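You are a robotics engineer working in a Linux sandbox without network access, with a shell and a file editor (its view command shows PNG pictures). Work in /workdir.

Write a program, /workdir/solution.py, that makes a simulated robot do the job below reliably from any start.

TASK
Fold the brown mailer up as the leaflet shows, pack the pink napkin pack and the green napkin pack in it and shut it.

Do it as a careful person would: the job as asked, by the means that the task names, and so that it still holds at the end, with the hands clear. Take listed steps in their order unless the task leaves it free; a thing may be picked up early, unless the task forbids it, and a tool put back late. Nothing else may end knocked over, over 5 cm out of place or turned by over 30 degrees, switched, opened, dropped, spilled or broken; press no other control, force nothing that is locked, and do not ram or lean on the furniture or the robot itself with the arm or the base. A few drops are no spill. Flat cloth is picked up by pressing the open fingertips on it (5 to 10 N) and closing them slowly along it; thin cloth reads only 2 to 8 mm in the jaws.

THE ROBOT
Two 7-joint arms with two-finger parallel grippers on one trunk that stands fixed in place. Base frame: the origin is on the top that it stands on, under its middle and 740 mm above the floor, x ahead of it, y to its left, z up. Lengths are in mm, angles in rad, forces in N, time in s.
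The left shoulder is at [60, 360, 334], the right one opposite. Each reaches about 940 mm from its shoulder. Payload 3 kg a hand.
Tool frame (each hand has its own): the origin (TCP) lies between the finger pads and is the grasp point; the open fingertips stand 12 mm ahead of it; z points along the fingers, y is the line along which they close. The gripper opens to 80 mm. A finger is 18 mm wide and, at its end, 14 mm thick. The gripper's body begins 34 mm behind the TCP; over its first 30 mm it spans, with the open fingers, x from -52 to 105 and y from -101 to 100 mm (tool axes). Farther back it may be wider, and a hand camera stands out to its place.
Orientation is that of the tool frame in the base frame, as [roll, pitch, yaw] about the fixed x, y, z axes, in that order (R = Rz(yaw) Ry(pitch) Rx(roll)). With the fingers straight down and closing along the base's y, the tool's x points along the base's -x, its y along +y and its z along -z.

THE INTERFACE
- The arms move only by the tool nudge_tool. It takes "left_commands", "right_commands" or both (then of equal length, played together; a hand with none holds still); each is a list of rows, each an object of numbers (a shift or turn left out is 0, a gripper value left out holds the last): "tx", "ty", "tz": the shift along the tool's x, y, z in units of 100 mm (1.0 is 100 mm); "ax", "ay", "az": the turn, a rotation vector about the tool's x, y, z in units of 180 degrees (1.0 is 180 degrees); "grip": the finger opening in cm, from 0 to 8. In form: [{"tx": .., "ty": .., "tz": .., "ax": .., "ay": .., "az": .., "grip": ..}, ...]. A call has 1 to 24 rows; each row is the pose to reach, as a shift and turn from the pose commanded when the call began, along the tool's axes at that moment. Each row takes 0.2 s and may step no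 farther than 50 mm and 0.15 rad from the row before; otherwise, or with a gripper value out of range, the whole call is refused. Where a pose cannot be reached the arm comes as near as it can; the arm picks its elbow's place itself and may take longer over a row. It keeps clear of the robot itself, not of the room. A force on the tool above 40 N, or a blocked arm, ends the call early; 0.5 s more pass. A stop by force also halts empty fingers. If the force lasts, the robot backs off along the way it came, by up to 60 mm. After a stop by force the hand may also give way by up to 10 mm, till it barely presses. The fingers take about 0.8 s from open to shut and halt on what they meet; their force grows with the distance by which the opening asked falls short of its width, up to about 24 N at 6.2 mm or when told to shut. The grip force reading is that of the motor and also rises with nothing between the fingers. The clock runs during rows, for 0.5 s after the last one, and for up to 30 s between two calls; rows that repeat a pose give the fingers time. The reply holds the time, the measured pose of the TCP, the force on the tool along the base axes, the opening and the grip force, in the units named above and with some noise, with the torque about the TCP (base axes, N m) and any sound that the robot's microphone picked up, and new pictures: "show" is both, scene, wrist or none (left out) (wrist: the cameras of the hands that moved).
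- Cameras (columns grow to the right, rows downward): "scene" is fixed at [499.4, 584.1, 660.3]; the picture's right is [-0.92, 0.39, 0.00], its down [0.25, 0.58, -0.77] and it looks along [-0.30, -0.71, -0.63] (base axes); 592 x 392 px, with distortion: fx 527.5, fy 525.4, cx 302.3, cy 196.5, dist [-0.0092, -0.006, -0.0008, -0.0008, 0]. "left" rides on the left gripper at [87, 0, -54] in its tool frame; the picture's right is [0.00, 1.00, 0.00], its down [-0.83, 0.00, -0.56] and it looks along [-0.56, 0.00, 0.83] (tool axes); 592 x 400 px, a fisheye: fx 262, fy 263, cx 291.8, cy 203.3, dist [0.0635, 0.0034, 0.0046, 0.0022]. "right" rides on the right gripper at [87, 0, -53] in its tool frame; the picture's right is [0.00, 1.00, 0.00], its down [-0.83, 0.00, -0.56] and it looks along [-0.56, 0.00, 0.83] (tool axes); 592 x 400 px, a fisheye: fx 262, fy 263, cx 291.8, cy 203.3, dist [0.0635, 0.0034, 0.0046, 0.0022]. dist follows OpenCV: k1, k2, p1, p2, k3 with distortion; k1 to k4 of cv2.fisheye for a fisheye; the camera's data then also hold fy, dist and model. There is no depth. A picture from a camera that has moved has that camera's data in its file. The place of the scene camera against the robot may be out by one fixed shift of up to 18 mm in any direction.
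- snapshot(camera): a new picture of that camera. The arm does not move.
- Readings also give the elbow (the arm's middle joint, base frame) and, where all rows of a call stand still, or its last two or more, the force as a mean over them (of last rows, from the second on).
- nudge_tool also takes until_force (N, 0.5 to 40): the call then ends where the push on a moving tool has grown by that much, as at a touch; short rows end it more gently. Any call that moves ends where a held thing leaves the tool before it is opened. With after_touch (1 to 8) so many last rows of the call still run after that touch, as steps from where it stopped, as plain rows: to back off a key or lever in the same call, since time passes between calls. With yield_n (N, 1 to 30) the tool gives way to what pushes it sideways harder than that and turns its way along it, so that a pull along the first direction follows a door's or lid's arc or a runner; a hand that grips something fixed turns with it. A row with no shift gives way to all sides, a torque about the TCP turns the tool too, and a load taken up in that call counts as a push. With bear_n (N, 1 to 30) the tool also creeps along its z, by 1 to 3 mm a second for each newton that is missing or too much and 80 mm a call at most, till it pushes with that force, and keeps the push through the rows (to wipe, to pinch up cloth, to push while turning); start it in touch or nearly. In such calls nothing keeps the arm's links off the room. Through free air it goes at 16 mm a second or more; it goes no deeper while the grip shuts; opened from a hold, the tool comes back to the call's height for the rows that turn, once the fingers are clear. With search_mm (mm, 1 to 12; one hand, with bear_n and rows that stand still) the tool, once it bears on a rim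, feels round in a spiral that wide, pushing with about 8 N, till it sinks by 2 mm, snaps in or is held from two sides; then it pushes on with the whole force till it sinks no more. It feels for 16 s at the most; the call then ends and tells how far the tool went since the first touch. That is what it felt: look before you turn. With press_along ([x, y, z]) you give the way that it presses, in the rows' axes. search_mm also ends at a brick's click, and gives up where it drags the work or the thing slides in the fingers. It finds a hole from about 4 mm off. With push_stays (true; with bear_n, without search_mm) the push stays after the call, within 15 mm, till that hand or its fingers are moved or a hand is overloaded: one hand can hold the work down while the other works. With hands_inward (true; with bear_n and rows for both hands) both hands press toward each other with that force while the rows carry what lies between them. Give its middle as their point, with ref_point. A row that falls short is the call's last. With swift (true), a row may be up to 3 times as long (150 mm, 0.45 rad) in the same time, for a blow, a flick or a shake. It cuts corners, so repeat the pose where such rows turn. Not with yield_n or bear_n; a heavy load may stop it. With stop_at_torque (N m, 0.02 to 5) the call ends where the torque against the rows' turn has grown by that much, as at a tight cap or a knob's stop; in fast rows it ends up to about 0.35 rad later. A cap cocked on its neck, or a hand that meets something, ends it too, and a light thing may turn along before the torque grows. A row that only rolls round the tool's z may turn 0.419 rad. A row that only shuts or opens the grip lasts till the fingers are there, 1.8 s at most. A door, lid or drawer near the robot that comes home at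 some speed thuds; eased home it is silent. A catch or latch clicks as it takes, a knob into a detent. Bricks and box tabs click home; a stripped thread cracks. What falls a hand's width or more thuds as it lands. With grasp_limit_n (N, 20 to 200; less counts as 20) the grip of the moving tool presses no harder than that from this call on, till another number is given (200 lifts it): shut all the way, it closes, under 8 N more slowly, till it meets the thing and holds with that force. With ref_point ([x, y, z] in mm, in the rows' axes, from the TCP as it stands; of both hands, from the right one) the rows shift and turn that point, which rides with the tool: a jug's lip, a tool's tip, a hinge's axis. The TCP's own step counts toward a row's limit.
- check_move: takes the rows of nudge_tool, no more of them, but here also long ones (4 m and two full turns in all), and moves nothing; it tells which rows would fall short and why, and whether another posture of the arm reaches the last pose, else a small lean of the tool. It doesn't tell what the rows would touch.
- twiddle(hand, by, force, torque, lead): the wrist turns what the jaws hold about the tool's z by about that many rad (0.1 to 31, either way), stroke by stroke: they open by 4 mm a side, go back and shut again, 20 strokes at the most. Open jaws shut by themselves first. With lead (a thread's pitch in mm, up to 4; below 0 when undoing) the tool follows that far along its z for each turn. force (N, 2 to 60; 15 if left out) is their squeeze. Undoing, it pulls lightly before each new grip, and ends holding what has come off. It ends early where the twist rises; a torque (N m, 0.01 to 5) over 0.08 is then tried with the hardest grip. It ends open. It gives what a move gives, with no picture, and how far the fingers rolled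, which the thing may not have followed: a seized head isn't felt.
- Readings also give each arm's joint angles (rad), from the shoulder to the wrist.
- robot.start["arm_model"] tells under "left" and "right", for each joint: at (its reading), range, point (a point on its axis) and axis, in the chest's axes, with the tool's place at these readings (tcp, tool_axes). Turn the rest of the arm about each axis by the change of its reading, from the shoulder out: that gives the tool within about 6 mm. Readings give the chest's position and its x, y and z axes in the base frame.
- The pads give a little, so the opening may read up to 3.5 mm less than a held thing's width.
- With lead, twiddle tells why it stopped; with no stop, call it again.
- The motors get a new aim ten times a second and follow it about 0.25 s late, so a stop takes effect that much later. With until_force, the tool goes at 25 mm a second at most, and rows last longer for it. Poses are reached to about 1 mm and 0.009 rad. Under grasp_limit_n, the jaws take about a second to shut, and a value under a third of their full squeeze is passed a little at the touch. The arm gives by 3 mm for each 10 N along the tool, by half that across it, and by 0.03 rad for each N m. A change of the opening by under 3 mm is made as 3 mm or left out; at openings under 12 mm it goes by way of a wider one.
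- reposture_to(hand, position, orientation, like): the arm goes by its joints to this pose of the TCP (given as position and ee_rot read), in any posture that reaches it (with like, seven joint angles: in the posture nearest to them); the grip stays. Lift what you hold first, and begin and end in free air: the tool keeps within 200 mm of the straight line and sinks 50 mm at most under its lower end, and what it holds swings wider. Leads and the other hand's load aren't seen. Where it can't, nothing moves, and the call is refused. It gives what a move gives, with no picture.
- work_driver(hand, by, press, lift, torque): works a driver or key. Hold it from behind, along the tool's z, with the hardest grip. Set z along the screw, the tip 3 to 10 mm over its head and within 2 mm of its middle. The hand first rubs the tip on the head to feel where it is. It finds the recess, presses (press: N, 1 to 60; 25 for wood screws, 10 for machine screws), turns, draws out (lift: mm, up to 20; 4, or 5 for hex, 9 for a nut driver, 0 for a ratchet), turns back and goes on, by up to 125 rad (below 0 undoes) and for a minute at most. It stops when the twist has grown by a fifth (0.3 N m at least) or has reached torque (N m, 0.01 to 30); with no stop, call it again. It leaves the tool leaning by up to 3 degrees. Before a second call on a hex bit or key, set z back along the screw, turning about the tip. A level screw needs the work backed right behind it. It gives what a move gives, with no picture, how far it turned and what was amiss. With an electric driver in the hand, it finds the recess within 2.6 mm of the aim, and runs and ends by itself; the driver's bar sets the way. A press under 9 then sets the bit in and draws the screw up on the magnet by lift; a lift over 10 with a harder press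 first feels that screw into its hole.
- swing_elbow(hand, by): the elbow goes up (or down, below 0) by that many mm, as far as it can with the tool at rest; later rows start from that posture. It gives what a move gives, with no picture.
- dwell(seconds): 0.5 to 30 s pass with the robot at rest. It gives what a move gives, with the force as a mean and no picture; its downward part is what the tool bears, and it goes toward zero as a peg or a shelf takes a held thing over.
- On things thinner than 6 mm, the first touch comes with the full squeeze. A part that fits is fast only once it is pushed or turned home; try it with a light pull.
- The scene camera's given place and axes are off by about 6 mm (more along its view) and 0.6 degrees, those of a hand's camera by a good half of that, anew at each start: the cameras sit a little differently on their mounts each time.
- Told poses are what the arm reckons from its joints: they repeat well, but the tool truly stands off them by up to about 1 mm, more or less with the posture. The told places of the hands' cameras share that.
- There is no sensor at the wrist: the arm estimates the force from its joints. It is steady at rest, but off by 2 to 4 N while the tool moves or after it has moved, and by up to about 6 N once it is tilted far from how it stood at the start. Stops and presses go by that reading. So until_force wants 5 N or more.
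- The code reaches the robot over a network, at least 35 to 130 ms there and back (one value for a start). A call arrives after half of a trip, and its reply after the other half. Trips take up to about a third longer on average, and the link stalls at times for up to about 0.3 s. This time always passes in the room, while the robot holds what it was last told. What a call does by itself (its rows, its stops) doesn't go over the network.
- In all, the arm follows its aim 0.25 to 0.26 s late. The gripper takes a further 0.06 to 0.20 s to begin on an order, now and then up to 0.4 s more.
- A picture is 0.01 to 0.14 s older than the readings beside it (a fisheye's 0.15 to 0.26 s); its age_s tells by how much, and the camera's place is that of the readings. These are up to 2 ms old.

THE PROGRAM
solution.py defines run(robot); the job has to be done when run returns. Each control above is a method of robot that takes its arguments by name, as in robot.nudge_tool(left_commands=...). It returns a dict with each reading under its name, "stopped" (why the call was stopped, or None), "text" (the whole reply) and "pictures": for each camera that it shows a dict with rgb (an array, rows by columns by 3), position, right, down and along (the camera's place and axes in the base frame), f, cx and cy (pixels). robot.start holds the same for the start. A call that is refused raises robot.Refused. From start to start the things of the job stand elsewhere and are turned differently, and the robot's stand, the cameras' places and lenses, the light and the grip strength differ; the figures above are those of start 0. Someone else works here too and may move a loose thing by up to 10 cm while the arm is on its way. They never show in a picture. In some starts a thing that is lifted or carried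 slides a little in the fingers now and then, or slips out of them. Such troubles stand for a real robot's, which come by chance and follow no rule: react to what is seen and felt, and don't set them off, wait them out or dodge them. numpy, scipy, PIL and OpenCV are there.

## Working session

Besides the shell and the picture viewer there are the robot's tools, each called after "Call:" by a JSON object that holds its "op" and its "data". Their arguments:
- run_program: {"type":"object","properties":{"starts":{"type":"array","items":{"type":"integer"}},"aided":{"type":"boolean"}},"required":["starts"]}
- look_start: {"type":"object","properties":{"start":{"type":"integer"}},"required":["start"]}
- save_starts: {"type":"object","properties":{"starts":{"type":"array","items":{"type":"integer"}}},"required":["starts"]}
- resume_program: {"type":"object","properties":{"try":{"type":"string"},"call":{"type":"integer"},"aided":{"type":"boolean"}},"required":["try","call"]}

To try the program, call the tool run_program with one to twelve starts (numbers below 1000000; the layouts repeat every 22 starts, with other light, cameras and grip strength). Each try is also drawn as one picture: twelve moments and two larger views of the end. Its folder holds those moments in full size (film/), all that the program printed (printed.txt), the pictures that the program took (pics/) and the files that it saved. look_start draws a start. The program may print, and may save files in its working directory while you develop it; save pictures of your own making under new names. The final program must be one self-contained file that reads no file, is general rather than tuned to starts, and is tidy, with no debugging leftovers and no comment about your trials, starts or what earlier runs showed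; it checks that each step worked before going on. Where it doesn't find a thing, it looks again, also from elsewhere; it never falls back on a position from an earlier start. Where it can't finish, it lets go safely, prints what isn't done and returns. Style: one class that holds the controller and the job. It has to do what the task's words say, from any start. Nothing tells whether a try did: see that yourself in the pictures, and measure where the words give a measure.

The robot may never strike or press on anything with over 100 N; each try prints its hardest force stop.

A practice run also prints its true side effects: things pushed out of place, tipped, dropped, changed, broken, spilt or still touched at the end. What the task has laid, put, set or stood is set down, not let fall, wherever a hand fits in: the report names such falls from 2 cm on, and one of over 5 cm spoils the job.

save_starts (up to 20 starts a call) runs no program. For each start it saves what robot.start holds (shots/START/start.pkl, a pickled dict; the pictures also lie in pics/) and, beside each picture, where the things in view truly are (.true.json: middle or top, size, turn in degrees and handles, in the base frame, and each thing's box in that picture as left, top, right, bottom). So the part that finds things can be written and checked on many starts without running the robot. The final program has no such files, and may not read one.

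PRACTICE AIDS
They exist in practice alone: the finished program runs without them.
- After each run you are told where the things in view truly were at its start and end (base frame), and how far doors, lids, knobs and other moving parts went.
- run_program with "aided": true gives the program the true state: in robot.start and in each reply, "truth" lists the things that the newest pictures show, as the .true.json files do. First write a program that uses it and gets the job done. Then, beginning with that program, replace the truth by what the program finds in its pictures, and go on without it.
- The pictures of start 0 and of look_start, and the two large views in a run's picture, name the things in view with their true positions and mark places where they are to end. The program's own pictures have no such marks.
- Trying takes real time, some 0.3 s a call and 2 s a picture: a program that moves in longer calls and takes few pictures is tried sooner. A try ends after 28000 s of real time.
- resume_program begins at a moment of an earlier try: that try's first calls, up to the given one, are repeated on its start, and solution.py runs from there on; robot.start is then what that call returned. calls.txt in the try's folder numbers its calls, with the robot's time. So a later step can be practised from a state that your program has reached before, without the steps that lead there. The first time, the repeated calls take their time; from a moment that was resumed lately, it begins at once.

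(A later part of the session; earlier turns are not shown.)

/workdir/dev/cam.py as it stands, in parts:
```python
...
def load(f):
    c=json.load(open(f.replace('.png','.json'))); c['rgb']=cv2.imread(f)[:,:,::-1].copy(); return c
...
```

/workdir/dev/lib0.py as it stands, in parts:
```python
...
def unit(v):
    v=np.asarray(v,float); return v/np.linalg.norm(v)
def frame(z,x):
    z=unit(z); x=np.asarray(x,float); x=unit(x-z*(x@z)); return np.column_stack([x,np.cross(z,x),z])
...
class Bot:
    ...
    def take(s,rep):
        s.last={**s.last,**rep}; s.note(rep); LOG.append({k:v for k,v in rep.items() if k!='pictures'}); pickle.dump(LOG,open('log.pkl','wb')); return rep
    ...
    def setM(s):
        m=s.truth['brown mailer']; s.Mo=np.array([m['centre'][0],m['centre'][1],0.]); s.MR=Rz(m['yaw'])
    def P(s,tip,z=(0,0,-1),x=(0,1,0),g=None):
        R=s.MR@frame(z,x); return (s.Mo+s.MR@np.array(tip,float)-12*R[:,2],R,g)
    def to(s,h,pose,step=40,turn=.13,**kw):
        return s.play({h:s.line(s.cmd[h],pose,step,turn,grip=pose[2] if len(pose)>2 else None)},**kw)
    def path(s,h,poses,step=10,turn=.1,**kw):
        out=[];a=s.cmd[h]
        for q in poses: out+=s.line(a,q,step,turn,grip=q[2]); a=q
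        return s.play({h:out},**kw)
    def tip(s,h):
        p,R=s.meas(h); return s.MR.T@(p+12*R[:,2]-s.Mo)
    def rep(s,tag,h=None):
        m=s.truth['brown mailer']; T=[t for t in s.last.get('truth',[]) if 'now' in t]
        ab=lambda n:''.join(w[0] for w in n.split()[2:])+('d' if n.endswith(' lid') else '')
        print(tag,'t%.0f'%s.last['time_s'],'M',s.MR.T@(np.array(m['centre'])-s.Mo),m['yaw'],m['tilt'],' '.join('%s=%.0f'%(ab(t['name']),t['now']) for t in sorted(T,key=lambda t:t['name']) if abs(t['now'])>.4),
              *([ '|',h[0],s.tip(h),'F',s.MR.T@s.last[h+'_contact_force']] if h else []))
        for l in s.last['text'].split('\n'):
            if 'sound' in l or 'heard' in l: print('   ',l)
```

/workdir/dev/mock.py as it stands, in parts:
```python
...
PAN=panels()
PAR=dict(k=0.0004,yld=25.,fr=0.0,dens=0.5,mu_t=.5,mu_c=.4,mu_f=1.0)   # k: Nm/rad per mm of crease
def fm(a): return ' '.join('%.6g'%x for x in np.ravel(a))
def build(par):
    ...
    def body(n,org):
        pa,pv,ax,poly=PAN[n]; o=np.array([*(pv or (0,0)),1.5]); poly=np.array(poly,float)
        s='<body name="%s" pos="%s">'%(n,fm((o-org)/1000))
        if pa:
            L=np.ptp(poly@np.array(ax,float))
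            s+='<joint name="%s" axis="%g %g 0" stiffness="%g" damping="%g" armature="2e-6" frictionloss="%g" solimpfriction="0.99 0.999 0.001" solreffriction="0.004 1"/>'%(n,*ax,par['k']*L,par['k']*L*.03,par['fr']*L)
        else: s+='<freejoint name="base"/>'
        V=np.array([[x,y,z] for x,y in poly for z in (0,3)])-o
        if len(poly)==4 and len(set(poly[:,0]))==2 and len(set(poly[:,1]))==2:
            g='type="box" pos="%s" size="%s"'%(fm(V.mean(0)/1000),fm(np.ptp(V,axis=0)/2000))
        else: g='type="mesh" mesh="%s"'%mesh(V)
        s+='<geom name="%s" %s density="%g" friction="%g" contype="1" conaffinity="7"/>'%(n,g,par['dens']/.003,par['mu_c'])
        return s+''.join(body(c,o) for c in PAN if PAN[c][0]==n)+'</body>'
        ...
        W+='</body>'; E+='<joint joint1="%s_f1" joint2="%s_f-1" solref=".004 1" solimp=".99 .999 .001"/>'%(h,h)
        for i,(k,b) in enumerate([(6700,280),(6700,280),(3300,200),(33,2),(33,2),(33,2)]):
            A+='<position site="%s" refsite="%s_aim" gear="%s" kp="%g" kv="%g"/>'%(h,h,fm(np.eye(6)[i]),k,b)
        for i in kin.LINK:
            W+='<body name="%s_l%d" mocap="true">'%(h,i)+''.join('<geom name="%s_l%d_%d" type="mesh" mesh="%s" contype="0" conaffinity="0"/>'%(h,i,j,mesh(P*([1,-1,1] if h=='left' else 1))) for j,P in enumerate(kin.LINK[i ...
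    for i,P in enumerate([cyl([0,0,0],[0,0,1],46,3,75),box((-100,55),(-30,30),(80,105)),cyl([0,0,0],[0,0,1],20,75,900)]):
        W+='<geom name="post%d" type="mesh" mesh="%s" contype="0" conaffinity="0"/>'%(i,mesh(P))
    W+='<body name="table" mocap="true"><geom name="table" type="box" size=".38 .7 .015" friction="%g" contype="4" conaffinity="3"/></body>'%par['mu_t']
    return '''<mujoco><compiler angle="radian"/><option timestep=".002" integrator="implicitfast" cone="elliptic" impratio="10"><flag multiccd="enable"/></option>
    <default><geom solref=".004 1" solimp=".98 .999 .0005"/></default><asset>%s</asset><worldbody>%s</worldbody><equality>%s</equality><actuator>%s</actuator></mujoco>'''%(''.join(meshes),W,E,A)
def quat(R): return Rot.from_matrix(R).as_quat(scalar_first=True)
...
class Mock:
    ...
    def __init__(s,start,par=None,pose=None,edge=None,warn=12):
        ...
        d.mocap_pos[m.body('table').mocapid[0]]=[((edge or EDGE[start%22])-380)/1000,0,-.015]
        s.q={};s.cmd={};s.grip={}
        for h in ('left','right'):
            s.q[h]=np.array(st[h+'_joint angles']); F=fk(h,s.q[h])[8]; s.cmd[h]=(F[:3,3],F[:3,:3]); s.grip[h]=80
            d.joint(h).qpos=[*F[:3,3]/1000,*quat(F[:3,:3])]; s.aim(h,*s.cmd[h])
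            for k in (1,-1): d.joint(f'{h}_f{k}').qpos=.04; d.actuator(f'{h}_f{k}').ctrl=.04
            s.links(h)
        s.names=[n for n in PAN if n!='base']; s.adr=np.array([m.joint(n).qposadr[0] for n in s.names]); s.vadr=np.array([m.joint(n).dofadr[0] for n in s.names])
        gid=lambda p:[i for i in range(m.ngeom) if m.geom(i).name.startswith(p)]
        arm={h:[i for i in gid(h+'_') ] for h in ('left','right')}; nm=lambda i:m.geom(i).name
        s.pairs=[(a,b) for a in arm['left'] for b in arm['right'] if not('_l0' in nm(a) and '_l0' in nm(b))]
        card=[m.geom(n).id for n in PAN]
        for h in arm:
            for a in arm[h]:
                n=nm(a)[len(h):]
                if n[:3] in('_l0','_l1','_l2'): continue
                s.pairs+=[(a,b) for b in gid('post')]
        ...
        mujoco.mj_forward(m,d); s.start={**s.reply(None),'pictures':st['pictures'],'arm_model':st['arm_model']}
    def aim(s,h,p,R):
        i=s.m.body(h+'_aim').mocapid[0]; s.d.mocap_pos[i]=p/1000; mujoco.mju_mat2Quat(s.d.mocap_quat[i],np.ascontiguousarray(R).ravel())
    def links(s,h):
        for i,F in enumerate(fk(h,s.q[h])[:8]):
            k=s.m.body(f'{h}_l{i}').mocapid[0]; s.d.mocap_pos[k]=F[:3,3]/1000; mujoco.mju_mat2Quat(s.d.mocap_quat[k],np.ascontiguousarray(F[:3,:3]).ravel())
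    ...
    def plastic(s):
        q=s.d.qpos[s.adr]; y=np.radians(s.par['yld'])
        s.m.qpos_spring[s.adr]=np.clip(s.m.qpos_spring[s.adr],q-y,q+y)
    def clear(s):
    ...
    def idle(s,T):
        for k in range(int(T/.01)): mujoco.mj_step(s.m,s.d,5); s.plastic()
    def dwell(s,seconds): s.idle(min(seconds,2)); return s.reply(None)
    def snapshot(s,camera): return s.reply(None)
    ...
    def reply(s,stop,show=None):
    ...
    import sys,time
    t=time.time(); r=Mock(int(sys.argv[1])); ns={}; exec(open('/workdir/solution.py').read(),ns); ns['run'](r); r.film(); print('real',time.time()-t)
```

Call:
{"op": "resume_program", "data": {"try": "013_start18", "call": 22, "aided": true}}

```text
start 18: the program ran to its end; ended at 169 s after 60 calls; force stops 8, the hardest at 40 N; side effects: mailer is still touched; mailer right side is still touched; picture: runs/014_start18/film.png
truly, at the start (base frame, mm): brown mailer middle [273.0, -32.0, 2.0], turned 86.0 degrees; pink napkin pack middle [264.0, -484.0, 8.0], turned -18.0 degrees; brown mailer inside top [269.0, -32.0, 3.0], turned 86.0 degrees; green napkin pack middle [283.0, 312.0, 8.0], turned -13.0 degrees; brown mailer right front ear middle [369.0, 82.0, 2.0], turned to -0.0 degrees (shut 90.0, open 0.0); brown mailer front wall middle [361.0, -38.0, 2.0], turned to 0.0 degrees (shut 90.0, open 0.0); brown mailer left front ear middle [352.0, -159.0, 2.0], turned to -0.0 degrees (shut 90.0, open 0.0); brown mailer right wall top middle [285.0, 128.0, 2.0], turned to 0.0 degrees (shut 90.0, open 0.0); brown mailer right inner wall middle [287.0, 161.0, 2.0], turned to 0.0 degrees (shut 90.0, open 0.0); brown mailer right outer wall middle [282.0, 96.0, 2.0], turned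 to -0.0 degrees (shut 90.0, open 0.0); brown mailer left inner wall middle [260.0, -225.0, 2.0], turned to 0.0 degrees (shut 90.0, open 0.0); brown mailer left wall top middle [262.0, -193.0, 2.0], turned to 0.0 degrees (shut 90.0, open 0.0); brown mailer left outer wall middle [264.0, -160.0, 2.0], turned to -0.0 degrees (shut 90.0, open 0.0)
truly, at the end (base frame, mm): brown mailer middle [378.0, -55.0, 2.0], turned 79.0 degrees; pink napkin pack middle [264.0, -484.0, 8.0], turned -18.0 degrees; brown mailer inside top [374.0, -54.0, 3.0], turned 79.0 degrees; green napkin pack middle [283.0, 312.0, 8.0], turned -13.0 degrees; brown mailer right outer wall middle [402.0, 71.0, 2.0], turned to -0.0 degrees (shut 90.0, open 0.0); brown mailer right back ear middle [315.0, 81.0, 2.0], turned to 0.2 degrees (shut 90.0, open 0.0); brown mailer back wall middle [291.0, -38.0, 2.0], turned to 0.0 degrees (shut 90.0, open 0.0); brown mailer left front ear middle [429.0, -188.0, 24.0], turned to 0.0 degrees (shut 90.0, open 0.0); brown mailer front wall middle [453.0, -69.0, 25.0], turned to 54.5 degrees (shut 90.0, open 0.0); brown mailer right wall top middle [408.0, 103.0, 2.0], turned to 0.1 degrees (shut 90.0, open 0.0); brown mailer right front ear middle [475.0, 50.0, 24.0], turned to 0.0 degrees (shut 90.0, open 0.0); brown mailer right inner wall middle [415.0, 135.0, 2.0], turned to -0.0 degrees (shut 90.0, open 0.0); brown mailer right lid wing middle [225.0, 85.0, 2.0], turned to 0.2 degrees (shut 90.0, open 0.0); brown mailer left outer wall middle [354.0, -181.0, 2.0], turned to 0.0 degrees (shut 90.0, open 0.0); brown mailer lid middle [206.0, -22.0, 2.0], turned to -0.0 degrees (shut 90.0, open 0.0); brown mailer left wall top middle [347.0, -213.0, 2.0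], turned to -0.0 degrees (shut 90.0, open 0.0)
truly, parts that move: brown mailer right front ear turns from 90 (shut) to 0 (open) degrees: -0 at the start, -0 to -0 on the way, 0 at the end; brown mailer front wall turns from 90 (shut) to 0 (open) degrees: 0 at the start, 0 to 101.6 on the way, 54.5 at the end; brown mailer left front ear turns from 90 (shut) to 0 (open) degrees: -0 at the start, -0 to -0 on the way, 0 at the end; brown mailer right wall top turns from 90 (shut) to 0 (open) degrees: 0 at the start, 0 to 0.1 on the way, 0.1 at the end; brown mailer right inner wall turns from 90 (shut) to 0 (open) degrees: 0 at the start, 0 to 0 on the way, -0 at the end; brown mailer right outer wall turns from 90 (shut) to 0 (open) degrees: -0 at the start, -0 to 0.3 on the way, -0 at the end; brown mailer left inner wall turns from 90 (shut) to 0 (open) degrees: 0 at the start, 0 to 0 on the way, -0 at the end; brown mailer left wall top turns from 90 (shut) to 0 (open) degrees: 0 at the start, 0 to 0 on the way, -0 at the end
-4.9  3.7] F [-1.1  1.1  2.7]
drag 6 t55 M [ -2.5 -28.3   2. ] 86.0 0  | l [  0.1 -35.3   3.7] F [2.1 0.3 3.8]
drag 2 t58 M [ -3.8 -36.5   2. ] 86.0 0  | l [ -0.6 -55.5   3.7] F [ 1.7 -0.3  2.6]
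drag 2 t60 M [ -4.  -45.5   2. ] 86.0 0  | l [ -0.5 -75.1   4. ] F [0.6 1.9 4.7]
drag 2 t62 M [ -4.5 -51.6   2. ] 86.0 0  | l [ -0.2 -88.2   3.8] F [-0.4 -0.5  3.3]
drag 2 t64 M [ -5.2 -55.7   2. ] 86.0 0  | l [ -0.6 -94.7   3.7] F [0.4 1.  3.8]
[391. -54.   0.]
hold t69 M [0. 0. 2.] 86.0 0  | l [64.2 24.5  3.6] F [ 3.9  2.1 11.6]
under t75 M [0. 0. 2.] 86.0 0  | r [ -79.7 -111.8  -22.5] F [-1.   0.4  0.1]
arc 5 t78 M [0. 0. 2.] 86.0 0 fw=6 | r [ -79.8 -113.6   -7.3] F [-0.2 -0.  -1.5]
rel t81 M [0. 0. 2.] 86.0 0 fw=1 | r [ -79.9 -112.6  -17.1] F [0.5 1.4 1.8]
arc 10 t84 M [0. 0. 2.] 86.0 1 bw=1 fw=9 | r [ -79.9 -112.6   -2.6] F [ 0.1  0.8 -6.1]
rel t86 M [0. 0. 2.] 86.0 0 fw=1 | r [ -79.7 -113.5  -17. ] F [-0.   0.4  0.1]
arc 20 t89 M [-0.1  1.   4. ] 85.0 2 bw=2 fw=13 | r [ -80.5 -110.6    7.5] F [-2.7 -2.  -6.2]
rel t92 M [0. 0. 2.] 85.0 0 fw=1 | r [ -79.4 -112.8  -17.4] F [-0.4  1.4 -0.1]
arc 30 t96 M [-0.1  1.   3. ] 85.0 2 bw=2 fw=25 | r [ -80.1 -106.    17.2] F [-1.7 -1.6 -5.2]
rel t99 M [-0.1  1.   2. ] 85.0 0 fw=10 | r [ -80.  -112.9  -17.4] F [0.7 1.6 0.8]
arc 45 t104 M [-0.1  1.   3. ] 85.0 2 bw=2 fw=41 | r [-80.2 -96.5  29.1] F [-1.2 -3.7 -3.1]
rel t107 M [-0.1  1.   2. ] 85.0 0 fw=19 | r [ -79.2 -113.2  -17. ] F [-0.3  2.7  0.3]
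arc 60 t113 M [-1.3  3.9  2. ] 84.0 0 bw=0 fw=57 | r [-80.9 -84.3  34. ] F [-1.8 -5.9 -2.7]
rel t116 M [-1.2  2.9  2. ] 84.0 0 fw=28 | r [ -79.9 -109.3    4.9] F [-0.6  2.1  0.9]
arc 75 t119 M [-1.3  4.9  2. ] 83.0 0 fw=74 | r [-80.9 -70.6  39.8] F [-1.2 -4.4 -3.5]
rel t123 M [-1.3  3.9  2. ] 83.0 0 fw=38 | r [ -79.8 -108.9    4.6] F [1.2 1.6 0.7]
arc 90 t127 M [-1.5  6.9  2. ] 82.0 0 fw=89 | r [-80.9 -55.9  41.9] F [-3.  -2.9 -2.3]
rel t130 M [-1.4  5.9  2. ] 82.0 0 fw=46 | r [ -79.7 -109.1    5.2] F [-0.5  1.9  1.6]
arc 100 t135 M [-1.9 12.9  2. ] 79.0 0 fw=91 | r [-80.9 -45.5  41.8] F [-2.8 -3.5  2.2]
rel t138 M [-1.9 12.9  2. ] 79.0 0 fw=49 | r [ -79.5 -108.7    4.7] F [-1.5  2.3  1.8]
arc 110 t143 M [-1.9 12.9  2. ] 79.0 0 fw=102 | r [-79.3 -37.   39.8] F [ 0.4 -5.2  3.9]
rel t147 M [-1.9 12.9  2. ] 79.0 0 fw=54 | r [ -80.1 -108.7    5. ] F [-0.5  2.   0.3]
rel t158 M [-1.9 12.9  2. ] 79.0 0 fw=54 | r [ -80.  -120.2    8.8] F [0.6 2.9 0.3]
rel t169 M [-1.9 12.9  2. ] 79.0 0 fw=54 | r [ -80.  -120.2    8.8] F [0.6 2.9 0.3]
```

```bash
cd /workdir/dev; cat >> lib0.py <<'E'
    def on(s,pt,n,z,x,g=None):
        "closed fingertip resting on the plane (pt, outward normal n)"
        R=frame(z,x); n=unit(n); return s.P(np.array(pt,float)+n*(8.75*abs(R[:,0]@n)+14*abs(R[:,1]@n)),z,x,g)
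    def look(s,c='scene'): return s.take(s.r.snapshot(camera=c))
    def wait(s,t=.5): return s.take(s.r.dwell(seconds=t))
E
cat > e9.py <<'E'
def run(robot):
    b=Bot(robot); b.look(); b.setM(); P=b.P
    L,R='left','right'; RX=(0,-1,0); X=-70
    p=b.tip(L); b.to(L,P([p[0],p[1],12]),step=4); b.to(L,P([105,35,9])); b.to(L,P([105,35,-3]),step=1); b.rep('hold',L)
    def arc(t,r=47,lean=45):
        t=np.radians(t); l=np.radians(lean); n=np.array([0,-np.sin(t),-np.cos(t)])
        return b.on(np.array([X,-59-r*np.cos(t),1.5+r*np.sin(t)])+1.5*n,n,(0,np.sin(l),-np.cos(l)),RX)
    def go(a,c,**kw): b.path(R,[arc(t,lean=np.interp(t,[120,170],[45,25])) for t in np.linspace(a,c,8)],step=10,**kw)
    b.to(R,arc(45),step=10)
    for top,w in ((120,0),(120,0),(120,15),(140,0),(155,0),(165,0),(172,0),(178,0)):
        go(60,top)
        if w: b.wait(w)
        b.rep('top %d'%top,R); 
        if top==172: b.look()
        go(top,55); b.rep('rel',R)
    b.wait(20); b.rep('rel',R); b.look()
E
cat lib0.py e9.py > ../solution.py
```

```text
(no output)
```

Call:
{"op": "resume_program", "data": {"try": "014_start18", "call": 58, "aided": true}}

```text
start 18: the program ran to its end; ended at 201 s after 25 calls; force stops 0; side effects: mailer is still touched; mailer right side is still touched; mailer right roll is still touched; picture: runs/015_start18/film.png
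truly, at the start (base frame, mm): brown mailer middle [273.0, -32.0, 2.0], turned 86.0 degrees; pink napkin pack middle [264.0, -484.0, 8.0], turned -18.0 degrees; brown mailer inside top [269.0, -32.0, 3.0], turned 86.0 degrees; green napkin pack middle [283.0, 312.0, 8.0], turned -13.0 degrees; brown mailer right front ear middle [369.0, 82.0, 2.0], turned to -0.0 degrees (shut 90.0, open 0.0); brown mailer front wall middle [361.0, -38.0, 2.0], turned to 0.0 degrees (shut 90.0, open 0.0); brown mailer left front ear middle [352.0, -159.0, 2.0], turned to -0.0 degrees (shut 90.0, open 0.0); brown mailer right wall top middle [285.0, 128.0, 2.0], turned to 0.0 degrees (shut 90.0, open 0.0); brown mailer right inner wall middle [287.0, 161.0, 2.0], turned to 0.0 degrees (shut 90.0, open 0.0); brown mailer right outer wall middle [282.0, 96.0, 2.0], turned to -0.0 degrees (shut 90.0, open 0.0); brown mailer left inner wall middle [260.0, -225.0, 2.0], turned to 0.0 degrees (shut 90.0, open 0.0); brown mailer left wall top middle [262.0, -193.0, 2.0], turned to 0.0 degrees (shut 90.0, open 0.0); brown mailer left outer wall middle [264.0, -160.0, 2.0], turned to -0.0 degrees (shut 90.0, open 0.0)
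truly, at the end (base frame, mm): brown mailer middle [389.0, -56.0, 2.0], turned 84.0 degrees; pink napkin pack middle [264.0, -484.0, 8.0], turned -18.0 degrees; brown mailer inside top [385.0, -56.0, 3.0], turned 84.0 degrees; green napkin pack middle [283.0, 312.0, 8.0], turned -13.0 degrees; brown mailer right outer wall middle [402.0, 71.0, 1.0], turned to -0.1 degrees (shut 90.0, open 0.0); brown mailer right back ear middle [315.0, 73.0, 2.0], turned to 1.2 degrees (shut 90.0, open 0.0); brown mailer left front ear middle [449.0, -180.0, 30.0], turned to -30.6 degrees (shut 90.0, open 0.0); brown mailer right wall top middle [406.0, 104.0, 1.0], turned to 0.8 degrees (shut 90.0, open 0.0); brown mailer front wall middle [448.0, -62.0, 31.0], turned to 90.6 degrees (shut 90.0, open 0.0); brown mailer right inner wall middle [409.0, 136.0, 2.0], turned to -0.0 degrees (shut 90.0, open 0.0); brown mailer right front ear middle [474.0, 53.0, 30.0], turned to -33.6 degrees (shut 90.0, open 0.0); brown mailer back wall middle [301.0, -47.0, 2.0], turned to 0.0 degrees (shut 90.0, open 0.0); brown mailer left outer wall middle [376.0, -183.0, 2.0], turned to 0.0 degrees (shut 90.0, open 0.0); brown mailer right lid wing middle [225.0, 70.0, 2.0], turned to 1.0 degrees (shut 90.0, open 0.0); brown mailer left wall top middle [373.0, -216.0, 2.0], turned to -0.0 degrees (shut 90.0, open 0.0); brown mailer left inner wall middle [370.0, -248.0, 2.0], turned to -0.0 degrees (shut 90.0, open 0.0)
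truly, parts that move: brown mailer right front ear turns from 90 (shut) to 0 (open) degrees: -0 at the start, -68.1 to -0 on the way, -33.6 at the end; brown mailer front wall turns from 90 (shut) to 0 (open) degrees: 0 at the start, 0 to 158 on the way, 90.6 at the end; brown mailer left front ear turns from 90 (shut) to 0 (open) degrees: -0 at the start, -60.3 to -0 on the way, -30.6 at the end; brown mailer right wall top turns from 90 (shut) to 0 (open) degrees: 0 at the start, 0 to 0.8 on the way, 0.8 at the end; brown mailer right inner wall turns from 90 (shut) to 0 (open) degrees: 0 at the start, 0 to 0 on the way, -0 at the end; brown mailer right outer wall turns from 90 (shut) to 0 (open) degrees: -0 at the start, -0.1 to 0.7 on the way, -0.1 at the end; brown mailer left inner wall turns from 90 (shut) to 0 (open) degrees: 0 at the start, 0 to 0 on the way, -0 at the end; brown mailer left wall top turns from 90 (shut) to 0 (open) degrees: 0 at the start, 0 to 0 on the way, -0 at the end
hold t113 M [0. 0. 2.] 85.0 0 fw=19 rwt=1 | l [105.4  35.5   3.4] F [ 7.1  6.6 29.2]
top 120 t117 M [-1.1  0.9  2. ] 84.0 0 fw=117 rbe=1 rlw=1 rwt=1 | r [-70.4 -40.4  44.5] F [-2.1 -4.6 -0.5]
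rel t119 M [-1.1  0.9  2. ] 84.0 0 fw=59 rbe=1 rlw=1 rwt=1 | r [-70.8 -93.9  33.9] F [-1.   2.5  0. ]
top 120 t121 M [-1.1  0.9  2. ] 84.0 0 fw=118 rbe=1 rlw=1 rwt=1 | r [-70.6 -40.2  44.1] F [ 0.5 -5.6 -1.9]
rel t124 M [-1.1  0.9  2. ] 84.0 0 fw=62 rbe=1 rlw=1 rwt=1 | r [-70.5 -94.1  34.2] F [-0.7  1.6  0.2]
top 120 t141 M [-1.1  0.9  2. ] 84.0 0 fw=118 rbe=1 rlw=1 rwt=1 | r [-70.7 -39.5  43.9] F [-0.8 -3.9  0.7]
rel t144 M [-1.1  0.9  2. ] 84.0 0 fw=70 rbe=1 rlw=1 rwt=1 | r [-70.8 -94.   34.2] F [-0.4  2.7  0.5]
top 140 t147 M [-2.1  0.8  2. ] 84.0 0 fw=137 lfe=-4 rbe=1 rfe=-4 rwt=1 | r [-70.1 -26.3  35.2] F [ 1.  -4.4  2.7]
rel t151 M [-2.1  0.8  2. ] 84.0 0 fw=75 lfe=-1 rbe=1 rfe=-1 rlw=1 rwt=1 | r [-70.6 -94.2  33.9] F [0.3 3.3 0.6]
top 155 t155 M [-2.1  0.8  2. ] 84.0 0 fw=145 lfe=-21 rbe=1 rfe=-21 rwt=1 | r [-70.3 -21.5  29.8] F [-0.  -5.4 14.5]
rel t158 M [-2.1  0.8  2. ] 84.0 0 fw=80 lfe=-10 rbe=1 rfe=-10 rlw=1 rwt=1 | r [-70.5 -93.8  33.7] F [-0.5  2.  -0.6]
top 165 t162 M [-2.1  0.8  2. ] 84.0 0 fw=151 lfe=-41 rbe=1 rfe=-41 rwt=1 | r [-70.2 -19.   25.1] F [-2.7 -4.9 22.5]
rel t165 M [-2.1  0.8  2. ] 84.0 0 fw=84 lfe=-26 rbe=1 rfe=-26 rlw=1 rwt=1 | r [-70.6 -93.9  34. ] F [-0.9  1.5  2.4]
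top 172 t169 M [-2.1  0.8  2. ] 84.0 0 fw=157 lfe=-60 rbe=1 rfe=-65 rwt=1 | r [-69.8 -16.8  20.9] F [-3.1 -2.  23.8]
rel t173 M [-2.1  0.8  2. ] 84.0 0 fw=88 lfe=-29 rbe=1 rfe=-31 rlw=1 rwt=1 | r [-70.9 -94.   34.3] F [1.8 3.6 1. ]
top 178 t177 M [-2.1  0.8  2. ] 84.0 0 fw=158 lfe=-60 rbe=1 rfe=-68 rwt=1 | r [-69.9 -16.5  20.2] F [-2.8  1.1 36.6]
rel t180 M [-2.1  0.8  2. ] 84.0 0 fw=91 lfe=-31 rbe=1 rfe=-34 rlw=1 rwt=1 | r [-70.4 -93.8  34.2] F [-0.4  1.9 -0.1]
rel t201 M [-2.1  0.8  2. ] 84.0 0 fw=91 lfe=-31 rbe=1 rfe=-34 rlw=1 rwt=1 | r [-70.4 -93.8  34.4] F [-0.2  1.6  0.1]
```

```bash
cd /workdir/dev; tail -3 ../runs/014_start18/calls.txt; head -3 ../runs/015_start18/calls.txt; tail -2 ../runs/015_start18/calls.txt; python3 - <<'E'
s=open('e9.py').read()
a=s.index("    for top,w in")
s=s[:a]+'''    for top,w in ((137,0),(137,4),(137,8),(137,16),(137,30),(137,60),(137,60)):
        go(60,top)
        while w>0: b.wait(min(w,30)); w-=30
        b.rep('top %d'%top,R); 
        go(top,55); b.rep('rel',R)
    b.look()
'''
open('e9.py','w').write(s)
E
cat lib0.py e9.py > ../solution.py
```

```text
80 147.5 s nudge_tool
81 158.2 s dwell
82 168.8 s dwell
1 5.4 s nudge_tool
2 8.4 s nudge_tool
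3 10.7 s nudge_tool
82 200.8 s dwell
83 201.0 s snapshot
```

Call:
{"op": "resume_program", "data": {"try": "014_start18", "call": 58, "aided": true}}

```text
start 18: the program ran to its end; ended at 348 s after 28 calls; force stops 0; side effects: mailer is still touched; mailer right side is still touched; mailer right roll is still touched; picture: runs/016_start18/film.png
truly, at the start (base frame, mm): brown mailer middle [273.0, -32.0, 2.0], turned 86.0 degrees; pink napkin pack middle [264.0, -484.0, 8.0], turned -18.0 degrees; brown mailer inside top [269.0, -32.0, 3.0], turned 86.0 degrees; green napkin pack middle [283.0, 312.0, 8.0], turned -13.0 degrees; brown mailer right front ear middle [369.0, 82.0, 2.0], turned to -0.0 degrees (shut 90.0, open 0.0); brown mailer front wall middle [361.0, -38.0, 2.0], turned to 0.0 degrees (shut 90.0, open 0.0); brown mailer left front ear middle [352.0, -159.0, 2.0], turned to -0.0 degrees (shut 90.0, open 0.0); brown mailer right wall top middle [285.0, 128.0, 2.0], turned to 0.0 degrees (shut 90.0, open 0.0); brown mailer right inner wall middle [287.0, 161.0, 2.0], turned to 0.0 degrees (shut 90.0, open 0.0); brown mailer right outer wall middle [282.0, 96.0, 2.0], turned to -0.0 degrees (shut 90.0, open 0.0); brown mailer left inner wall middle [260.0, -225.0, 2.0], turned to 0.0 degrees (shut 90.0, open 0.0); brown mailer left wall top middle [262.0, -193.0, 2.0], turned to 0.0 degrees (shut 90.0, open 0.0); brown mailer left outer wall middle [264.0, -160.0, 2.0], turned to -0.0 degrees (shut 90.0, open 0.0)
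truly, at the end (base frame, mm): brown mailer middle [389.0, -56.0, 2.0], turned 84.0 degrees; pink napkin pack middle [264.0, -484.0, 8.0], turned -18.0 degrees; brown mailer inside top [385.0, -56.0, 3.0], turned 84.0 degrees; green napkin pack middle [283.0, 312.0, 8.0], turned -13.0 degrees; brown mailer right outer wall middle [403.0, 71.0, 1.0], turned to -0.1 degrees (shut 90.0, open 0.0); brown mailer right back ear middle [315.0, 74.0, 2.0], turned to 1.1 degrees (shut 90.0, open 0.0); brown mailer right wall top middle [406.0, 104.0, 1.0], turned to 0.8 degrees (shut 90.0, open 0.0); brown mailer left front ear middle [440.0, -183.0, 29.0], turned to -1.4 degrees (shut 90.0, open 0.0); brown mailer front wall middle [452.0, -63.0, 30.0], turned to 80.5 degrees (shut 90.0, open 0.0); brown mailer right inner wall middle [409.0, 136.0, 2.0], turned to -0.0 degrees (shut 90.0, open 0.0); brown mailer right front ear middle [466.0, 58.0, 29.0], turned to -1.4 degrees (shut 90.0, open 0.0); brown mailer back wall middle [301.0, -47.0, 2.0], turned to 0.0 degrees (shut 90.0, open 0.0); brown mailer left outer wall middle [375.0, -183.0, 2.0], turned to 0.0 degrees (shut 90.0, open 0.0); brown mailer right lid wing middle [225.0, 71.0, 2.0], turned to 1.0 degrees (shut 90.0, open 0.0); brown mailer left wall top middle [372.0, -216.0, 2.0], turned to -0.0 degrees (shut 90.0, open 0.0); brown mailer left inner wall middle [369.0, -248.0, 2.0], turned to -0.0 degrees (shut 90.0, open 0.0)
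truly, parts that move: brown mailer right front ear turns from 90 (shut) to 0 (open) degrees: -0 at the start, -2.2 to -0 on the way, -1.4 at the end; brown mailer front wall turns from 90 (shut) to 0 (open) degrees: 0 at the start, 0 to 135.4 on the way, 80.5 at the end; brown mailer left front ear turns from 90 (shut) to 0 (open) degrees: -0 at the start, -2.2 to -0 on the way, -1.4 at the end; brown mailer right wall top turns from 90 (shut) to 0 (open) degrees: 0 at the start, 0 to 0.8 on the way, 0.8 at the end; brown mailer right inner wall turns from 90 (shut) to 0 (open) degrees: 0 at the start, 0 to 0 on the way, -0 at the end; brown mailer right outer wall turns from 90 (shut) to 0 (open) degrees: -0 at the start, -0.1 to 0.8 on the way, -0.1 at the end; brown mailer left inner wall turns from 90 (shut) to 0 (open) degrees: 0 at the start, 0 to 0 on the way, -0 at the end; brown mailer left wall top turns from 90 (shut) to 0 (open) degrees: 0 at the start, 0 to 0 on the way, -0 at the end
hold t113 M [0. 0. 2.] 85.0 0 fw=19 rwt=1 | l [105.4  35.5   3.2] F [ 6.9  6.8 29.9]
top 137 t118 M [-1.1  0.9  2. ] 84.0 0 fw=134 rbe=1 rfe=-0 rlw=1 rwt=1 | r [-70.4 -27.5  36.5] F [ 0.1 -5.6  0.1]
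rel t122 M [-1.1  0.9  2. ] 84.0 0 fw=69 lfe=-0 rbe=1 rfe=-0 rlw=1 rwt=1 | r [-70.4 -94.1  33.6] F [-0.8  3.3  1.5]
top 137 t130 M [-1.1  0.9  2. ] 84.0 0 fw=135 lfe=-2 rbe=1 rfe=-2 rlw=1 rwt=1 | r [-70.4 -27.4  35.9] F [-1.3 -4.3  0.8]
rel t133 M [-1.1  0.9  2. ] 84.0 0 fw=79 lfe=-1 rbe=1 rfe=-1 rlw=1 rwt=1 | r [-70.5 -93.4  33.9] F [-0.4  2.8  1.3]
top 137 t145 M [-1.1  0.9  2. ] 84.0 0 fw=135 lfe=-2 rbe=1 rfe=-2 rlw=1 rwt=1 | r [-70.1 -27.2  36. ] F [-1.1 -2.1  1.7]
rel t149 M [-1.1  0.9  2. ] 84.0 0 fw=80 lfe=-1 rbe=1 rfe=-1 rlw=1 rwt=1 | r [-70.5 -94.1  33.7] F [-1.9  1.9  1. ]
top 137 t169 M [-2.1  0.8  2. ] 84.0 0 fw=135 lfe=-2 rbe=1 rfe=-2 rlw=1 rwt=1 | r [-70.3 -26.9  36.1] F [-0.  -3.4  0.7]
rel t173 M [-2.1  0.8  2. ] 84.0 0 fw=80 lfe=-1 rbe=1 rfe=-1 rlw=1 rwt=1 | r [-70.5 -93.4  34.3] F [1.2 3.6 1.3]
top 137 t207 M [-2.1  0.8  2. ] 84.0 0 fw=135 lfe=-2 rbe=1 rfe=-2 rlw=1 rwt=1 | r [-70.4 -27.2  35.8] F [-1.1 -2.2  1.8]
rel t211 M [-2.1  0.8  2. ] 84.0 0 fw=80 lfe=-1 rbe=1 rfe=-1 rlw=1 rwt=1 | r [-70.7 -93.6  33.5] F [1.2 2.5 0.6]
top 137 t275 M [-2.1  0.8  2. ] 84.0 0 fw=135 lfe=-2 rbe=1 rfe=-2 rlw=1 rwt=1 | r [-70.2 -26.8  35.9] F [-0.1 -3.4  2.1]
rel t279 M [-2.1  0.8  2. ] 84.0 0 fw=80 lfe=-1 rbe=1 rfe=-1 rlw=1 rwt=1 | r [-70.5 -93.1  33.9] F [ 1.5  1.9 -0.4]
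top 137 t344 M [-2.1  0.8  2. ] 84.0 0 fw=135 lfe=-2 rbe=1 rfe=-2 rlw=1 rwt=1 | r [-70.2 -26.9  36.1] F [ 0.  -3.8  2.9]
rel t347 M [-2.1  0.8  2. ] 84.0 0 fw=80 lfe=-1 rbe=1 rfe=-1 rlw=1 rwt=1 | r [-70.3 -93.5  33.9] F [0.3 1.2 0.3]
```

```bash
cd /workdir/dev; cat kin.py; cat cam.py mont.py; python3 -c "
import pickle
d=pickle.load(open('../shots/18/start.pkl','rb')); print(d['arm_model']['right']); print([k for k in d])"
```

```text
import numpy as np
from scipy.spatial.transform import Rotation as Rot
from scipy.spatial import ConvexHull
LO=np.array([-2.862,-1.728,-2.862,0.105,-2.862,-0.576,-3.648]); HI=np.array([2.862,1.728,2.862,3.037,2.862,3.124,2.077])
DH=[(0,0,334),(0,-90,0),(0,90,316),(82.5,90,0),(-82.5,-90,384),(0,90,0),(88,90,0)]
MIR=np.diag([1.,-1,1,1])
def _T(a,al,d):
    c,s=np.cos(np.radians(al)),np.sin(np.radians(al))
    return np.array([[1,0,0,a],[0,c,-s,-s*d],[0,s,c,c*d],[0,0,0,1.]])
TS=[_T(*x) for x in DH]
def rz(t):
    c,s=np.cos(t),np.sin(t); return np.array([[c,-s,0,0],[s,c,0,0],[0,0,1,0],[0,0,0,1.]])
TOOL=rz(np.pi*.75); TOOL[2,3]=207.2
SG=np.array([1,1,1,-1,1,-1,1.]); OFF=np.array([0,0,0,0,0,np.pi,np.pi/4])
def fk(h,q):
    """frames of link0..7 and tool"""
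    t=SG*q+OFF; T=np.eye(4); T[:3,3]=[60,-360,0]; F=[T]
    for i in range(7): T=T@TS[i]@rz(t[i]); F.append(T)
    F.append(T@TOOL)
    if h=='left': F=[MIR@f@MIR for f in F]
    return F
def jac(h,F):
    F=np.array(F); sg=SG*(-1 if h=='left' else 1)
    ax=F[1:8,:3,2]*sg[:,None]
    return np.vstack([np.cross(ax,F[8,:3,3]-F[1:8,:3,3]).T/1000,ax.T])
def logR(R):
    w=np.array([R[2,1]-R[1,2],R[0,2]-R[2,0],R[1,0]-R[0,1]])/2; s=np.linalg.norm(w)
    if s<1e-9: return w
    return w/s*np.arctan2(s,(np.trace(R)-1)/2)
def ik(h,q,p,R,n=30):
    q=np.array(q,float)
    for it in range(n):
        F=fk(h,q); e=np.r_[(p-F[8][:3,3])/1000,logR(R@F[8][:3,:3].T)]
        if np.abs(e).max()<1e-5: break
        J=jac(h,F); free=np.ones(7)
        for k in range(3):
            Jf=J*free; dq=Jf.T@np.linalg.solve(Jf@Jf.T+1e-5*np.eye(6),e)
            bad=((q+dq>HI)&(q>=HI-1e-6))|((q+dq<LO)&(q<=LO+1e-6))
            if not bad.any(): break
            free[bad]=0
        q=np.clip(q+dq*min(1,.3/np.abs(dq).max()),LO,HI)
    return q,np.linalg.norm(e[:3])*1000,np.linalg.norm(e[3:])
def cyl(c,ax,r,a,b,n=12,ch=0):
    ax=np.array(ax,float); ax/=np.linalg.norm(ax); u=np.cross(ax,[.3,.5,.8]); u/=np.linalg.norm(u); v=np.cross(ax,u)
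    t=np.arange(n)*2*np.pi/n; ring=np.cos(t)[:,None]*u+np.sin(t)[:,None]*v
    L=[(a,r),(b,r)] if not ch else [(a,r-ch),(a+ch,r),(b-ch,r),(b,r-ch)]
    return np.vstack([np.array(c)+ax*z+ring*rr for z,rr in L])
def box(x,y,z): return np.array([[a,b,c] for a in x for b in y for c in z],float)
X,Y,Z=np.eye(3)
LINK={0:[np.vstack([box((-154,-60),(-90,90),(0,15)),cyl([0,0,0],Z,75,0,15),cyl([0,0,0],Z,57,100,140),box((-130,-100),(-55,55),(0,75))])],
 1:[np.vstack([cyl([0,0,0],Z,55,-192,-150),cyl([0,0,0],Y,55,-129,0,ch=15)])],
 2:[np.vstack([cyl([0,0,0],Y,55,-194,-150),cyl([0,0,0],Z,55,0,129,ch=15)])],
 3:[np.vstack([cyl([0,0,0],Z,55,-121,-90),cyl([82.5,0,0],Y,55,0,111,ch=15)])],
 4:[np.vstack([cyl([-82.5,0,0],Y,55,95,124),cyl([0,0,0],Z,55,0,111,ch=15)])],
 5:[np.vstack([cyl([0,0,0],Z,55,-265,-210),box((-25,25),(50,95),(-130,-120))]),np.vstack([box((-25,25),(50,95),(-130,-120)),box((-30,30),(80,128),(-55,-45))]),np.vstack([cyl([0,0,0],Y,50,44,130,ch=15),box((-30,30),(80,128),(-55,-45))])],
 6:[np.vstack([cyl([0,0,0],Z,48,-44,56,ch=8),cyl([88,0,0],Y,44,-51,82,ch=8)])],
 7:[np.vstack([cyl([0,0,0],Z,44,52,107),cyl([0,0,84],[1,1,0],20,0,95,ch=5)])]}
# hand in the tool frame
def handpts():
    P=[]
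    for z,x,y in [(-34,12,92),(-38,24,99),(-46,30,102),(-70,31.6,103),(-95,30,101),(-104,24,97)]:
        P+=list(box((-x,x),(-y+8,y-8),(z,)))+list(box((-x+7,x-7),(-y,y),(z,)))
    return np.array(P)
def rbox(c,R,s): return np.array(c)+box((-s[0],s[0]),(-s[1],s[1]),(-s[2],s[2]))@R.T
RC=Rot.from_rotvec([0,-np.radians(34.1),0]).as_matrix()
HAND=[handpts(),box((-53,-30),(-18,18),(-89,-50)),rbox([94.5,0,-70],RC,(13,13,14)),np.vstack([box((31,33),(-5,5),(-102,-90)),box((82,86),(-5,5),(-82,-71))])]
FINGER=np.vstack([box((-10.5,10.5),(8,26.4),(-42,-28)),box((-8.7,8.7),(0,14),(-6,12))])
if __name__=='__main__':
    import pickle,cv2
    from cam import *
    ims=[]
    for s in (2,15,4,10):
        d=pickle.load(open(f'../shots/{s}/start.pkl','rb')); c=d['pictures']['scene']; im=cv2.resize(c['rgb'],None,fx=1.5,fy=1.5)
        for h in ('left','right'):
            F=fk(h,np.array(d[h+'_joint angles'])); print(F[8][:3,3]-d[h+'_position'],logR(F[8][:3,:3].T@Rot.from_euler('xyz',d[h+'_ee_rot']).as_matrix()))
            G=[(F[i],p*([1,-1,1] if h=='left' else 1)) for i in LINK for p in LINK[i]]+[(F[8],p) for p in HAND]+[(F[8],(FINGER+[0,40,0])*[1,k,1]) for k in (1,-1)]
            for T,p in G:
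                uv=project(c,p@T[:3,:3].T+T[:3,3])*1.5+.25
                cv2.polylines(im,[cv2.convexHull(uv.astype(np.int32))],True,(255,0,0),1)
        ims.append(cv2.resize(im,(888,600)))
    cv2.imwrite('../v/a.png',np.vstack([np.hstack(ims[:2]),np.hstack(ims[2:])])[:,:,::-1])
import numpy as np, cv2, json
def load(f):
    c=json.load(open(f.replace('.png','.json'))); c['rgb']=cv2.imread(f)[:,:,::-1].copy(); return c
def project(c,P):
    P=np.asarray(P,float); d=P-np.array(c['position'])
    x=d@np.array(c['right']); y=d@np.array(c['down']); z=d@np.array(c['along']); k=c['dist']
    if c['model']=='fisheye':
        r=np.hypot(x,y)+1e-9; t=np.arctan2(r,z); t2=t*t
        s=t*(1+t2*(k[0]+t2*(k[1]+t2*(k[2]+t2*k[3]))))/r
        u,v=x*s,y*s
    else:
        z=np.maximum(z,1); x=x/z;y=y/z;r2=x*x+y*y; g=1+r2*(k[0]+r2*(k[1]+r2*k[4]))
        u=x*g+2*k[2]*x*y+k[3]*(r2+2*x*x); v=y*g+k[2]*(r2+2*y*y)+2*k[3]*x*y
    return np.stack([c['cx']+c['f']*u,c['cy']+c['fy']*v],-1)
def rect(c,o,ex,ey,xr,yr,s):
    xs=np.arange(xr[0],xr[1],1/s); ys=np.arange(yr[1],yr[0],-1/s)
    X,Y=np.meshgrid(xs,ys); P=np.array(o)+X[...,None]*np.array(ex)+Y[...,None]*np.array(ey)
    uv=project(c,P).astype(np.float32)
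    return cv2.remap(c['rgb'],uv[...,0],uv[...,1],cv2.INTER_CUBIC)
def grid(im,xr,yr,s,st=20):
    im=im.copy(); o=im.copy()
    for x in range(int(np.ceil(xr[0]/st))*st,xr[1],st):
        u=int((x-xr[0])*s); cv2.line(o,(u,0),(u,im.shape[0]),(255,255,0),1); cv2.putText(im,str(x),(u+1,12),0,.35,(255,255,255),1);cv2.putText(o,str(x),(u+1,12),0,.35,(255,255,255),1)
    for y in range(int(np.ceil(yr[0]/st))*st,yr[1],st):
        v=int((yr[1]-y)*s); cv2.line(o,(0,v),(im.shape[1],v),(255,255,0),1); cv2.putText(im,str(y),(0,v-1),0,.35,(255,255,255),1);cv2.putText(o,str(y),(0,v-1),0,.35,(255,255,255),1)
    return cv2.addWeighted(im,.8,o,.2,0)
import cv2, numpy as np, glob, sys
run=sorted(glob.glob('/workdir/runs/*'))[-1] if len(sys.argv)<2 or sys.argv[1]=='-' else glob.glob('/workdir/runs/'+sys.argv[1]+'*')[0]
pat=sys.argv[2] if len(sys.argv)>2 else '*'
fs=sorted(glob.glob(run+'/pics/*'+pat+'*.png'))
fs=[f for f in fs if '/000_' not in f]
if len(sys.argv)>3: fs=eval('fs['+sys.argv[3]+']')
ims=[]
for f in fs:
    im=cv2.resize(cv2.imread(f),(592,400)); cv2.putText(im,f.split('/')[-1][:-4],(5,20),0,.6,(0,255,255),2); ims.append(im)
n=3 if len(ims)>4 else 2
while len(ims)%n: ims.append(ims[0]*0)
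cv2.imwrite('/workdir/v/a.png',np.vstack([np.hstack(ims[i:i+n]) for i in range(0,len(ims),n)])); print(run,len(fs))
{'at': [0.00419, -0.19059, 0.07557, 2.33019, 0.01658, 0.9999, 0.06877], 'range': [[-2.86234, 2.86234], [-1.72788, 1.72788], [-2.86234, 2.86234], [0.10472, 3.03687], [-2.86234, 2.86234], [-0.57596, 3.12414], [-3.64774, 2.07694]], 'point': [[60.0, -360.0, 0.0], [60.0, -360.0, 0.0], [0.1, -360.2, 310.3], [80.9, -353.7, 325.9], [447.8, -326.9, 188.4], [447.8, -326.9, 188.4], [535.8, -320.8, 81.5]], 'axis': [[0.0, 0.0, 1.0], [-0.0041, 1.0, 0.0], [-0.1894, -0.0008, 0.9819], [-0.0782, 0.9968, -0.0143], [0.8403, 0.0582, -0.539], [-0.0693, 0.9976, -0.0003], [0.0017, -0.0002, -1.0]], 'slides': [False, False, False, False, False, False, False], 'tcp': [536.0, -320.8, -18.5], 'tool_axes': [[-1.0, -0.0006, -0.0017], [-0.0006, 1.0, -0.0002], [0.0017, -0.0002, -1.0]]}
['stopped', 'text', 'time_s', 'left_position', 'left_ee_rot', 'left_contact_force', 'left_wrist_torque', 'left_gripper_width', 'left_grip_force', 'left_joint angles', 'left_elbow', 'right_position', 'right_ee_rot', 'right_contact_force', 'right_wrist_torque', 'right_gripper_width', 'right_grip_force', 'right_joint angles', 'right_elbow', 'chest position', 'chest axes', 'pictures', 'arm_model']
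```

```bash
cd /workdir/dev; python3 - <<'E'
s=open('mock.py').read()
s=s.replace("PAR=dict(k=0.0004,yld=25.,fr=0.0,dens=0.5,mu_t=.5,mu_c=.4,mu_f=1.0)","PAR=dict(k=0.0072,yld=13.,fr=0.0,dens=0.5,mu_t=.4,mu_c=.4,mu_f=1.0,soft=0,tau=2.)")
s=s.replace('cone="elliptic" impratio="10"','cone="pyramidal" impratio="10"')
s=s.replace("par['k']*L*.03","par['k']*L*.01")
s=s.replace("""        q=s.d.qpos[s.adr]; y=np.radians(s.par['yld'])
        s.m.qpos_spring[s.adr]=np.clip(s.m.qpos_spring[s.adr],q-y,q+y)""","""        q=s.d.qpos[s.adr]; y=np.radians(s.par['yld']); w=np.maximum(y,.405*np.abs(q))
        s.rest+=(np.clip(s.rest,q-w,q+w)-s.rest)*.01/s.par['tau']
        e=s.rest-q
        if s.par['soft']: e=e*y/np.maximum(y,np.abs(s.rest)*.68)
        s.m.qpos_spring[s.adr]=q+np.clip(e,-y,y)""")
s=s.replace("        gid=lambda p:","        s.rest=np.zeros(len(s.names))\n        gid=lambda p:")
s=s.replace("    def aim(s,h,p,R):","""    def load(s,run,t):
        import glob
        st={};T={}
        for r in pickle.load(open(glob.glob(f'/workdir/runs/{run}*')[0]+'/log.pkl','rb')):
            if r['time_s']<=t+.01: st.update(r); T.update({x['name']:x for x in r.get('truth',[])})
        d=s.d
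        for n,k in (('base','brown mailer'),('pink','pink napkin pack'),('green','green napkin pack')):
            if k in T: d.joint(n).qpos=[*np.array(T[k]['centre'][:2])/1000,.0015 if n=='base' else T[k]['centre'][2]/1000,*quat(Rot.from_euler('z',T[k]['yaw'],degrees=True).as_matrix())]
        for i,n in enumerate(s.names): d.qpos[s.adr[i]]=s.rest[i]=np.radians(T.get('brown mailer '+n,{}).get('now',0))
        for h in s.q:
            s.q[h]=np.array(st[h+'_joint angles']); p=np.array(st[h+'_position']); R=Rot.from_euler('xyz',st[h+'_ee_rot']).as_matrix(); s.cmd[h]=(p,R); s.grip[h]=g=st[h+'_gripper_width']
            d.joint(h).qpos=[*p/1000,*quat(R)]; s.aim(h,p,R); s.links(h)
            for k in (1,-1): d.joint(f'{h}_f{k}').qpos=g/2000; d.actuator(f'{h}_f{k}').ctrl=g/2000
        s.plastic(); mujoco.mj_forward(s.m,d); s.start={**s.start,**s.reply(None)}
    def aim(s,h,p,R):""")
s=s.replace("def dwell(s,seconds): s.idle(min(seconds,2));","def dwell(s,seconds): s.idle(min(seconds,8));")
s=s.replace("r=Mock(int(sys.argv[1])); ns={};","r=Mock(int(sys.argv[1])); ns={}\n    if len(sys.argv)>2: r.load(sys.argv[2],float(sys.argv[3]))\n   ")
open('mock.py','w').write(s)
E
tail -4 mock.py; sed -n 66,76p ../runs/016_start18/calls.txt
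cat >> lib0.py <<'E'
    def hold(s,h,xy,x=(0,1,0),z=(0,0,-1),g=80,depth=-3,over=9):
        s.to(h,s.P([*xy,over],z,x,g),step=25); s.to(h,s.P([*xy,depth],z,x,g),step=1); s.rep('hold',h)
    def up(s,h,dz=100):
        p,R=s.cmd[h]; s.path(h,[(p+[0,0,12],R,None),(p+[0,0,dz],R,None)],step=20)
E
cat > e10.py <<'E'
def run(robot):
    b=Bot(robot); b.look(); b.setM(); P=b.P
    L,R='left','right'; RX=(0,-1,0); X=-70
    def arc(t,r=47,lean=45):
        t=np.radians(t); l=np.radians(lean); n=np.array([0,-np.sin(t),-np.cos(t)])
        return b.on(np.array([X,-59-r*np.cos(t),1.5+r*np.sin(t)])+1.5*n,n,(0,np.sin(l),-np.cos(l)),RX)
    for t in (70,78,86,94,102,115,130):
        b.to(R,arc(t),step=3); b.wait(); b.rep('k %d'%t,R)
    b.path(R,[arc(t) for t in (110,90,60)]); b.up(R,120); b.up(L,120)
    b.to(L,P([170,-60,130],x=RX,g=0),turn=.14) if 0 else None
    b.to(L,P([175,-90,130],z=(-.3,0,-1),x=(1,0,0),g=0))
    b.to(R,P([-95,20,130],x=(-1,0,0),g=80)); b.hold(R,(-60,25),x=(-1,0,0),z=(.2,0,-1),g=50,depth=-2)
    # ear
    def ear(t,r=42):
        t=np.radians(t); n=np.array([np.sin(t),-np.cos(t),0])
        return b.on(np.array([94.8+r*np.cos(t),-64+r*np.sin(t),28])+1.5*n,n,(-.3,0,-1),(1,0,0))
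    b.to(L,ear(-20),step=20); b.path(L,[ear(t) for t in range(0,121,15)],step=6); b.wait(4); b.rep('ear',L)
    b.path(L,[ear(t) for t in range(105,44,-15)]); b.up(L,60); b.look(); b.rep('ear rel',L)
    # side flap
    FX=(0,-1,0)
    def side(t,bite,dz=0,lean=0,r=121.3):
        t=np.radians(t); l=np.radians(lean); z=np.array([-np.sin(l),0,-np.cos(l)]); n=np.array([-np.cos(l),0,np.sin(l)])
        return P(np.array([98.2+(r-bite)*np.cos(t),0,1.5+(r-bite)*np.sin(t)+dz])-14*n,z,FX)
    b.to(L,P([240,0,90],x=FX)); b.to(L,side(0,-6,6),step=20); b.to(L,side(0,-4),step=1); b.to(L,side(0,1.5),step=.7); b.rep('bite',L)
    b.path(L,[side(t,1.5+t/8,lean=t*1.5) for t in (5,10,15)],step=4,show='wrist'); b.rep('lift',L)
    b.path(L,[side(t,1.5+t/5,lean=min(45,t*1.5)) for t in (20,25,30)],step=4); b.rep('lift',L)
    b.path(L,[side(t,1.5+t/3,lean=45) for t in (40,50,60)],step=6,show='scene'); b.rep('lift',L)
E
cat lib0.py e10.py > ../solution.py; python3 mock.py 18 016 149
```

```text
    import sys,time
    t=time.time(); r=Mock(int(sys.argv[1])); ns={}
    if len(sys.argv)>2: r.load(sys.argv[2],float(sys.argv[3]))
    exec(open('/workdir/solution.py').read(),ns); ns['run'](r); r.film(); print('real',time.time()-t)
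66 125.0 s nudge_tool
67 129.6 s dwell
68 133.2 s nudge_tool
69 136.7 s nudge_tool
70 145.3 s dwell
71 148.9 s nudge_tool
72 152.6 s nudge_tool
73 169.2 s dwell
74 172.8 s nudge_tool
75 176.4 s nudge_tool
76 207.1 s dwellTraceback (most recent call last):
  File "/workdir/dev/mock.py", line 242, in <module>
    if len(sys.argv)>2: r.load(sys.argv[2],float(sys.argv[3]))
                        ~~~~~~^^^^^^^^^^^^^^^^^^^^^^^^^^^^^^^^
  File "/workdir/dev/mock.py", line 111, in load
    if r['time_s']<=t+.01: st.update(r); T.update({x['name']:x for x in r.get('truth',[])})
       ~^^^^^^^^^^
KeyError: 'time_s'
```

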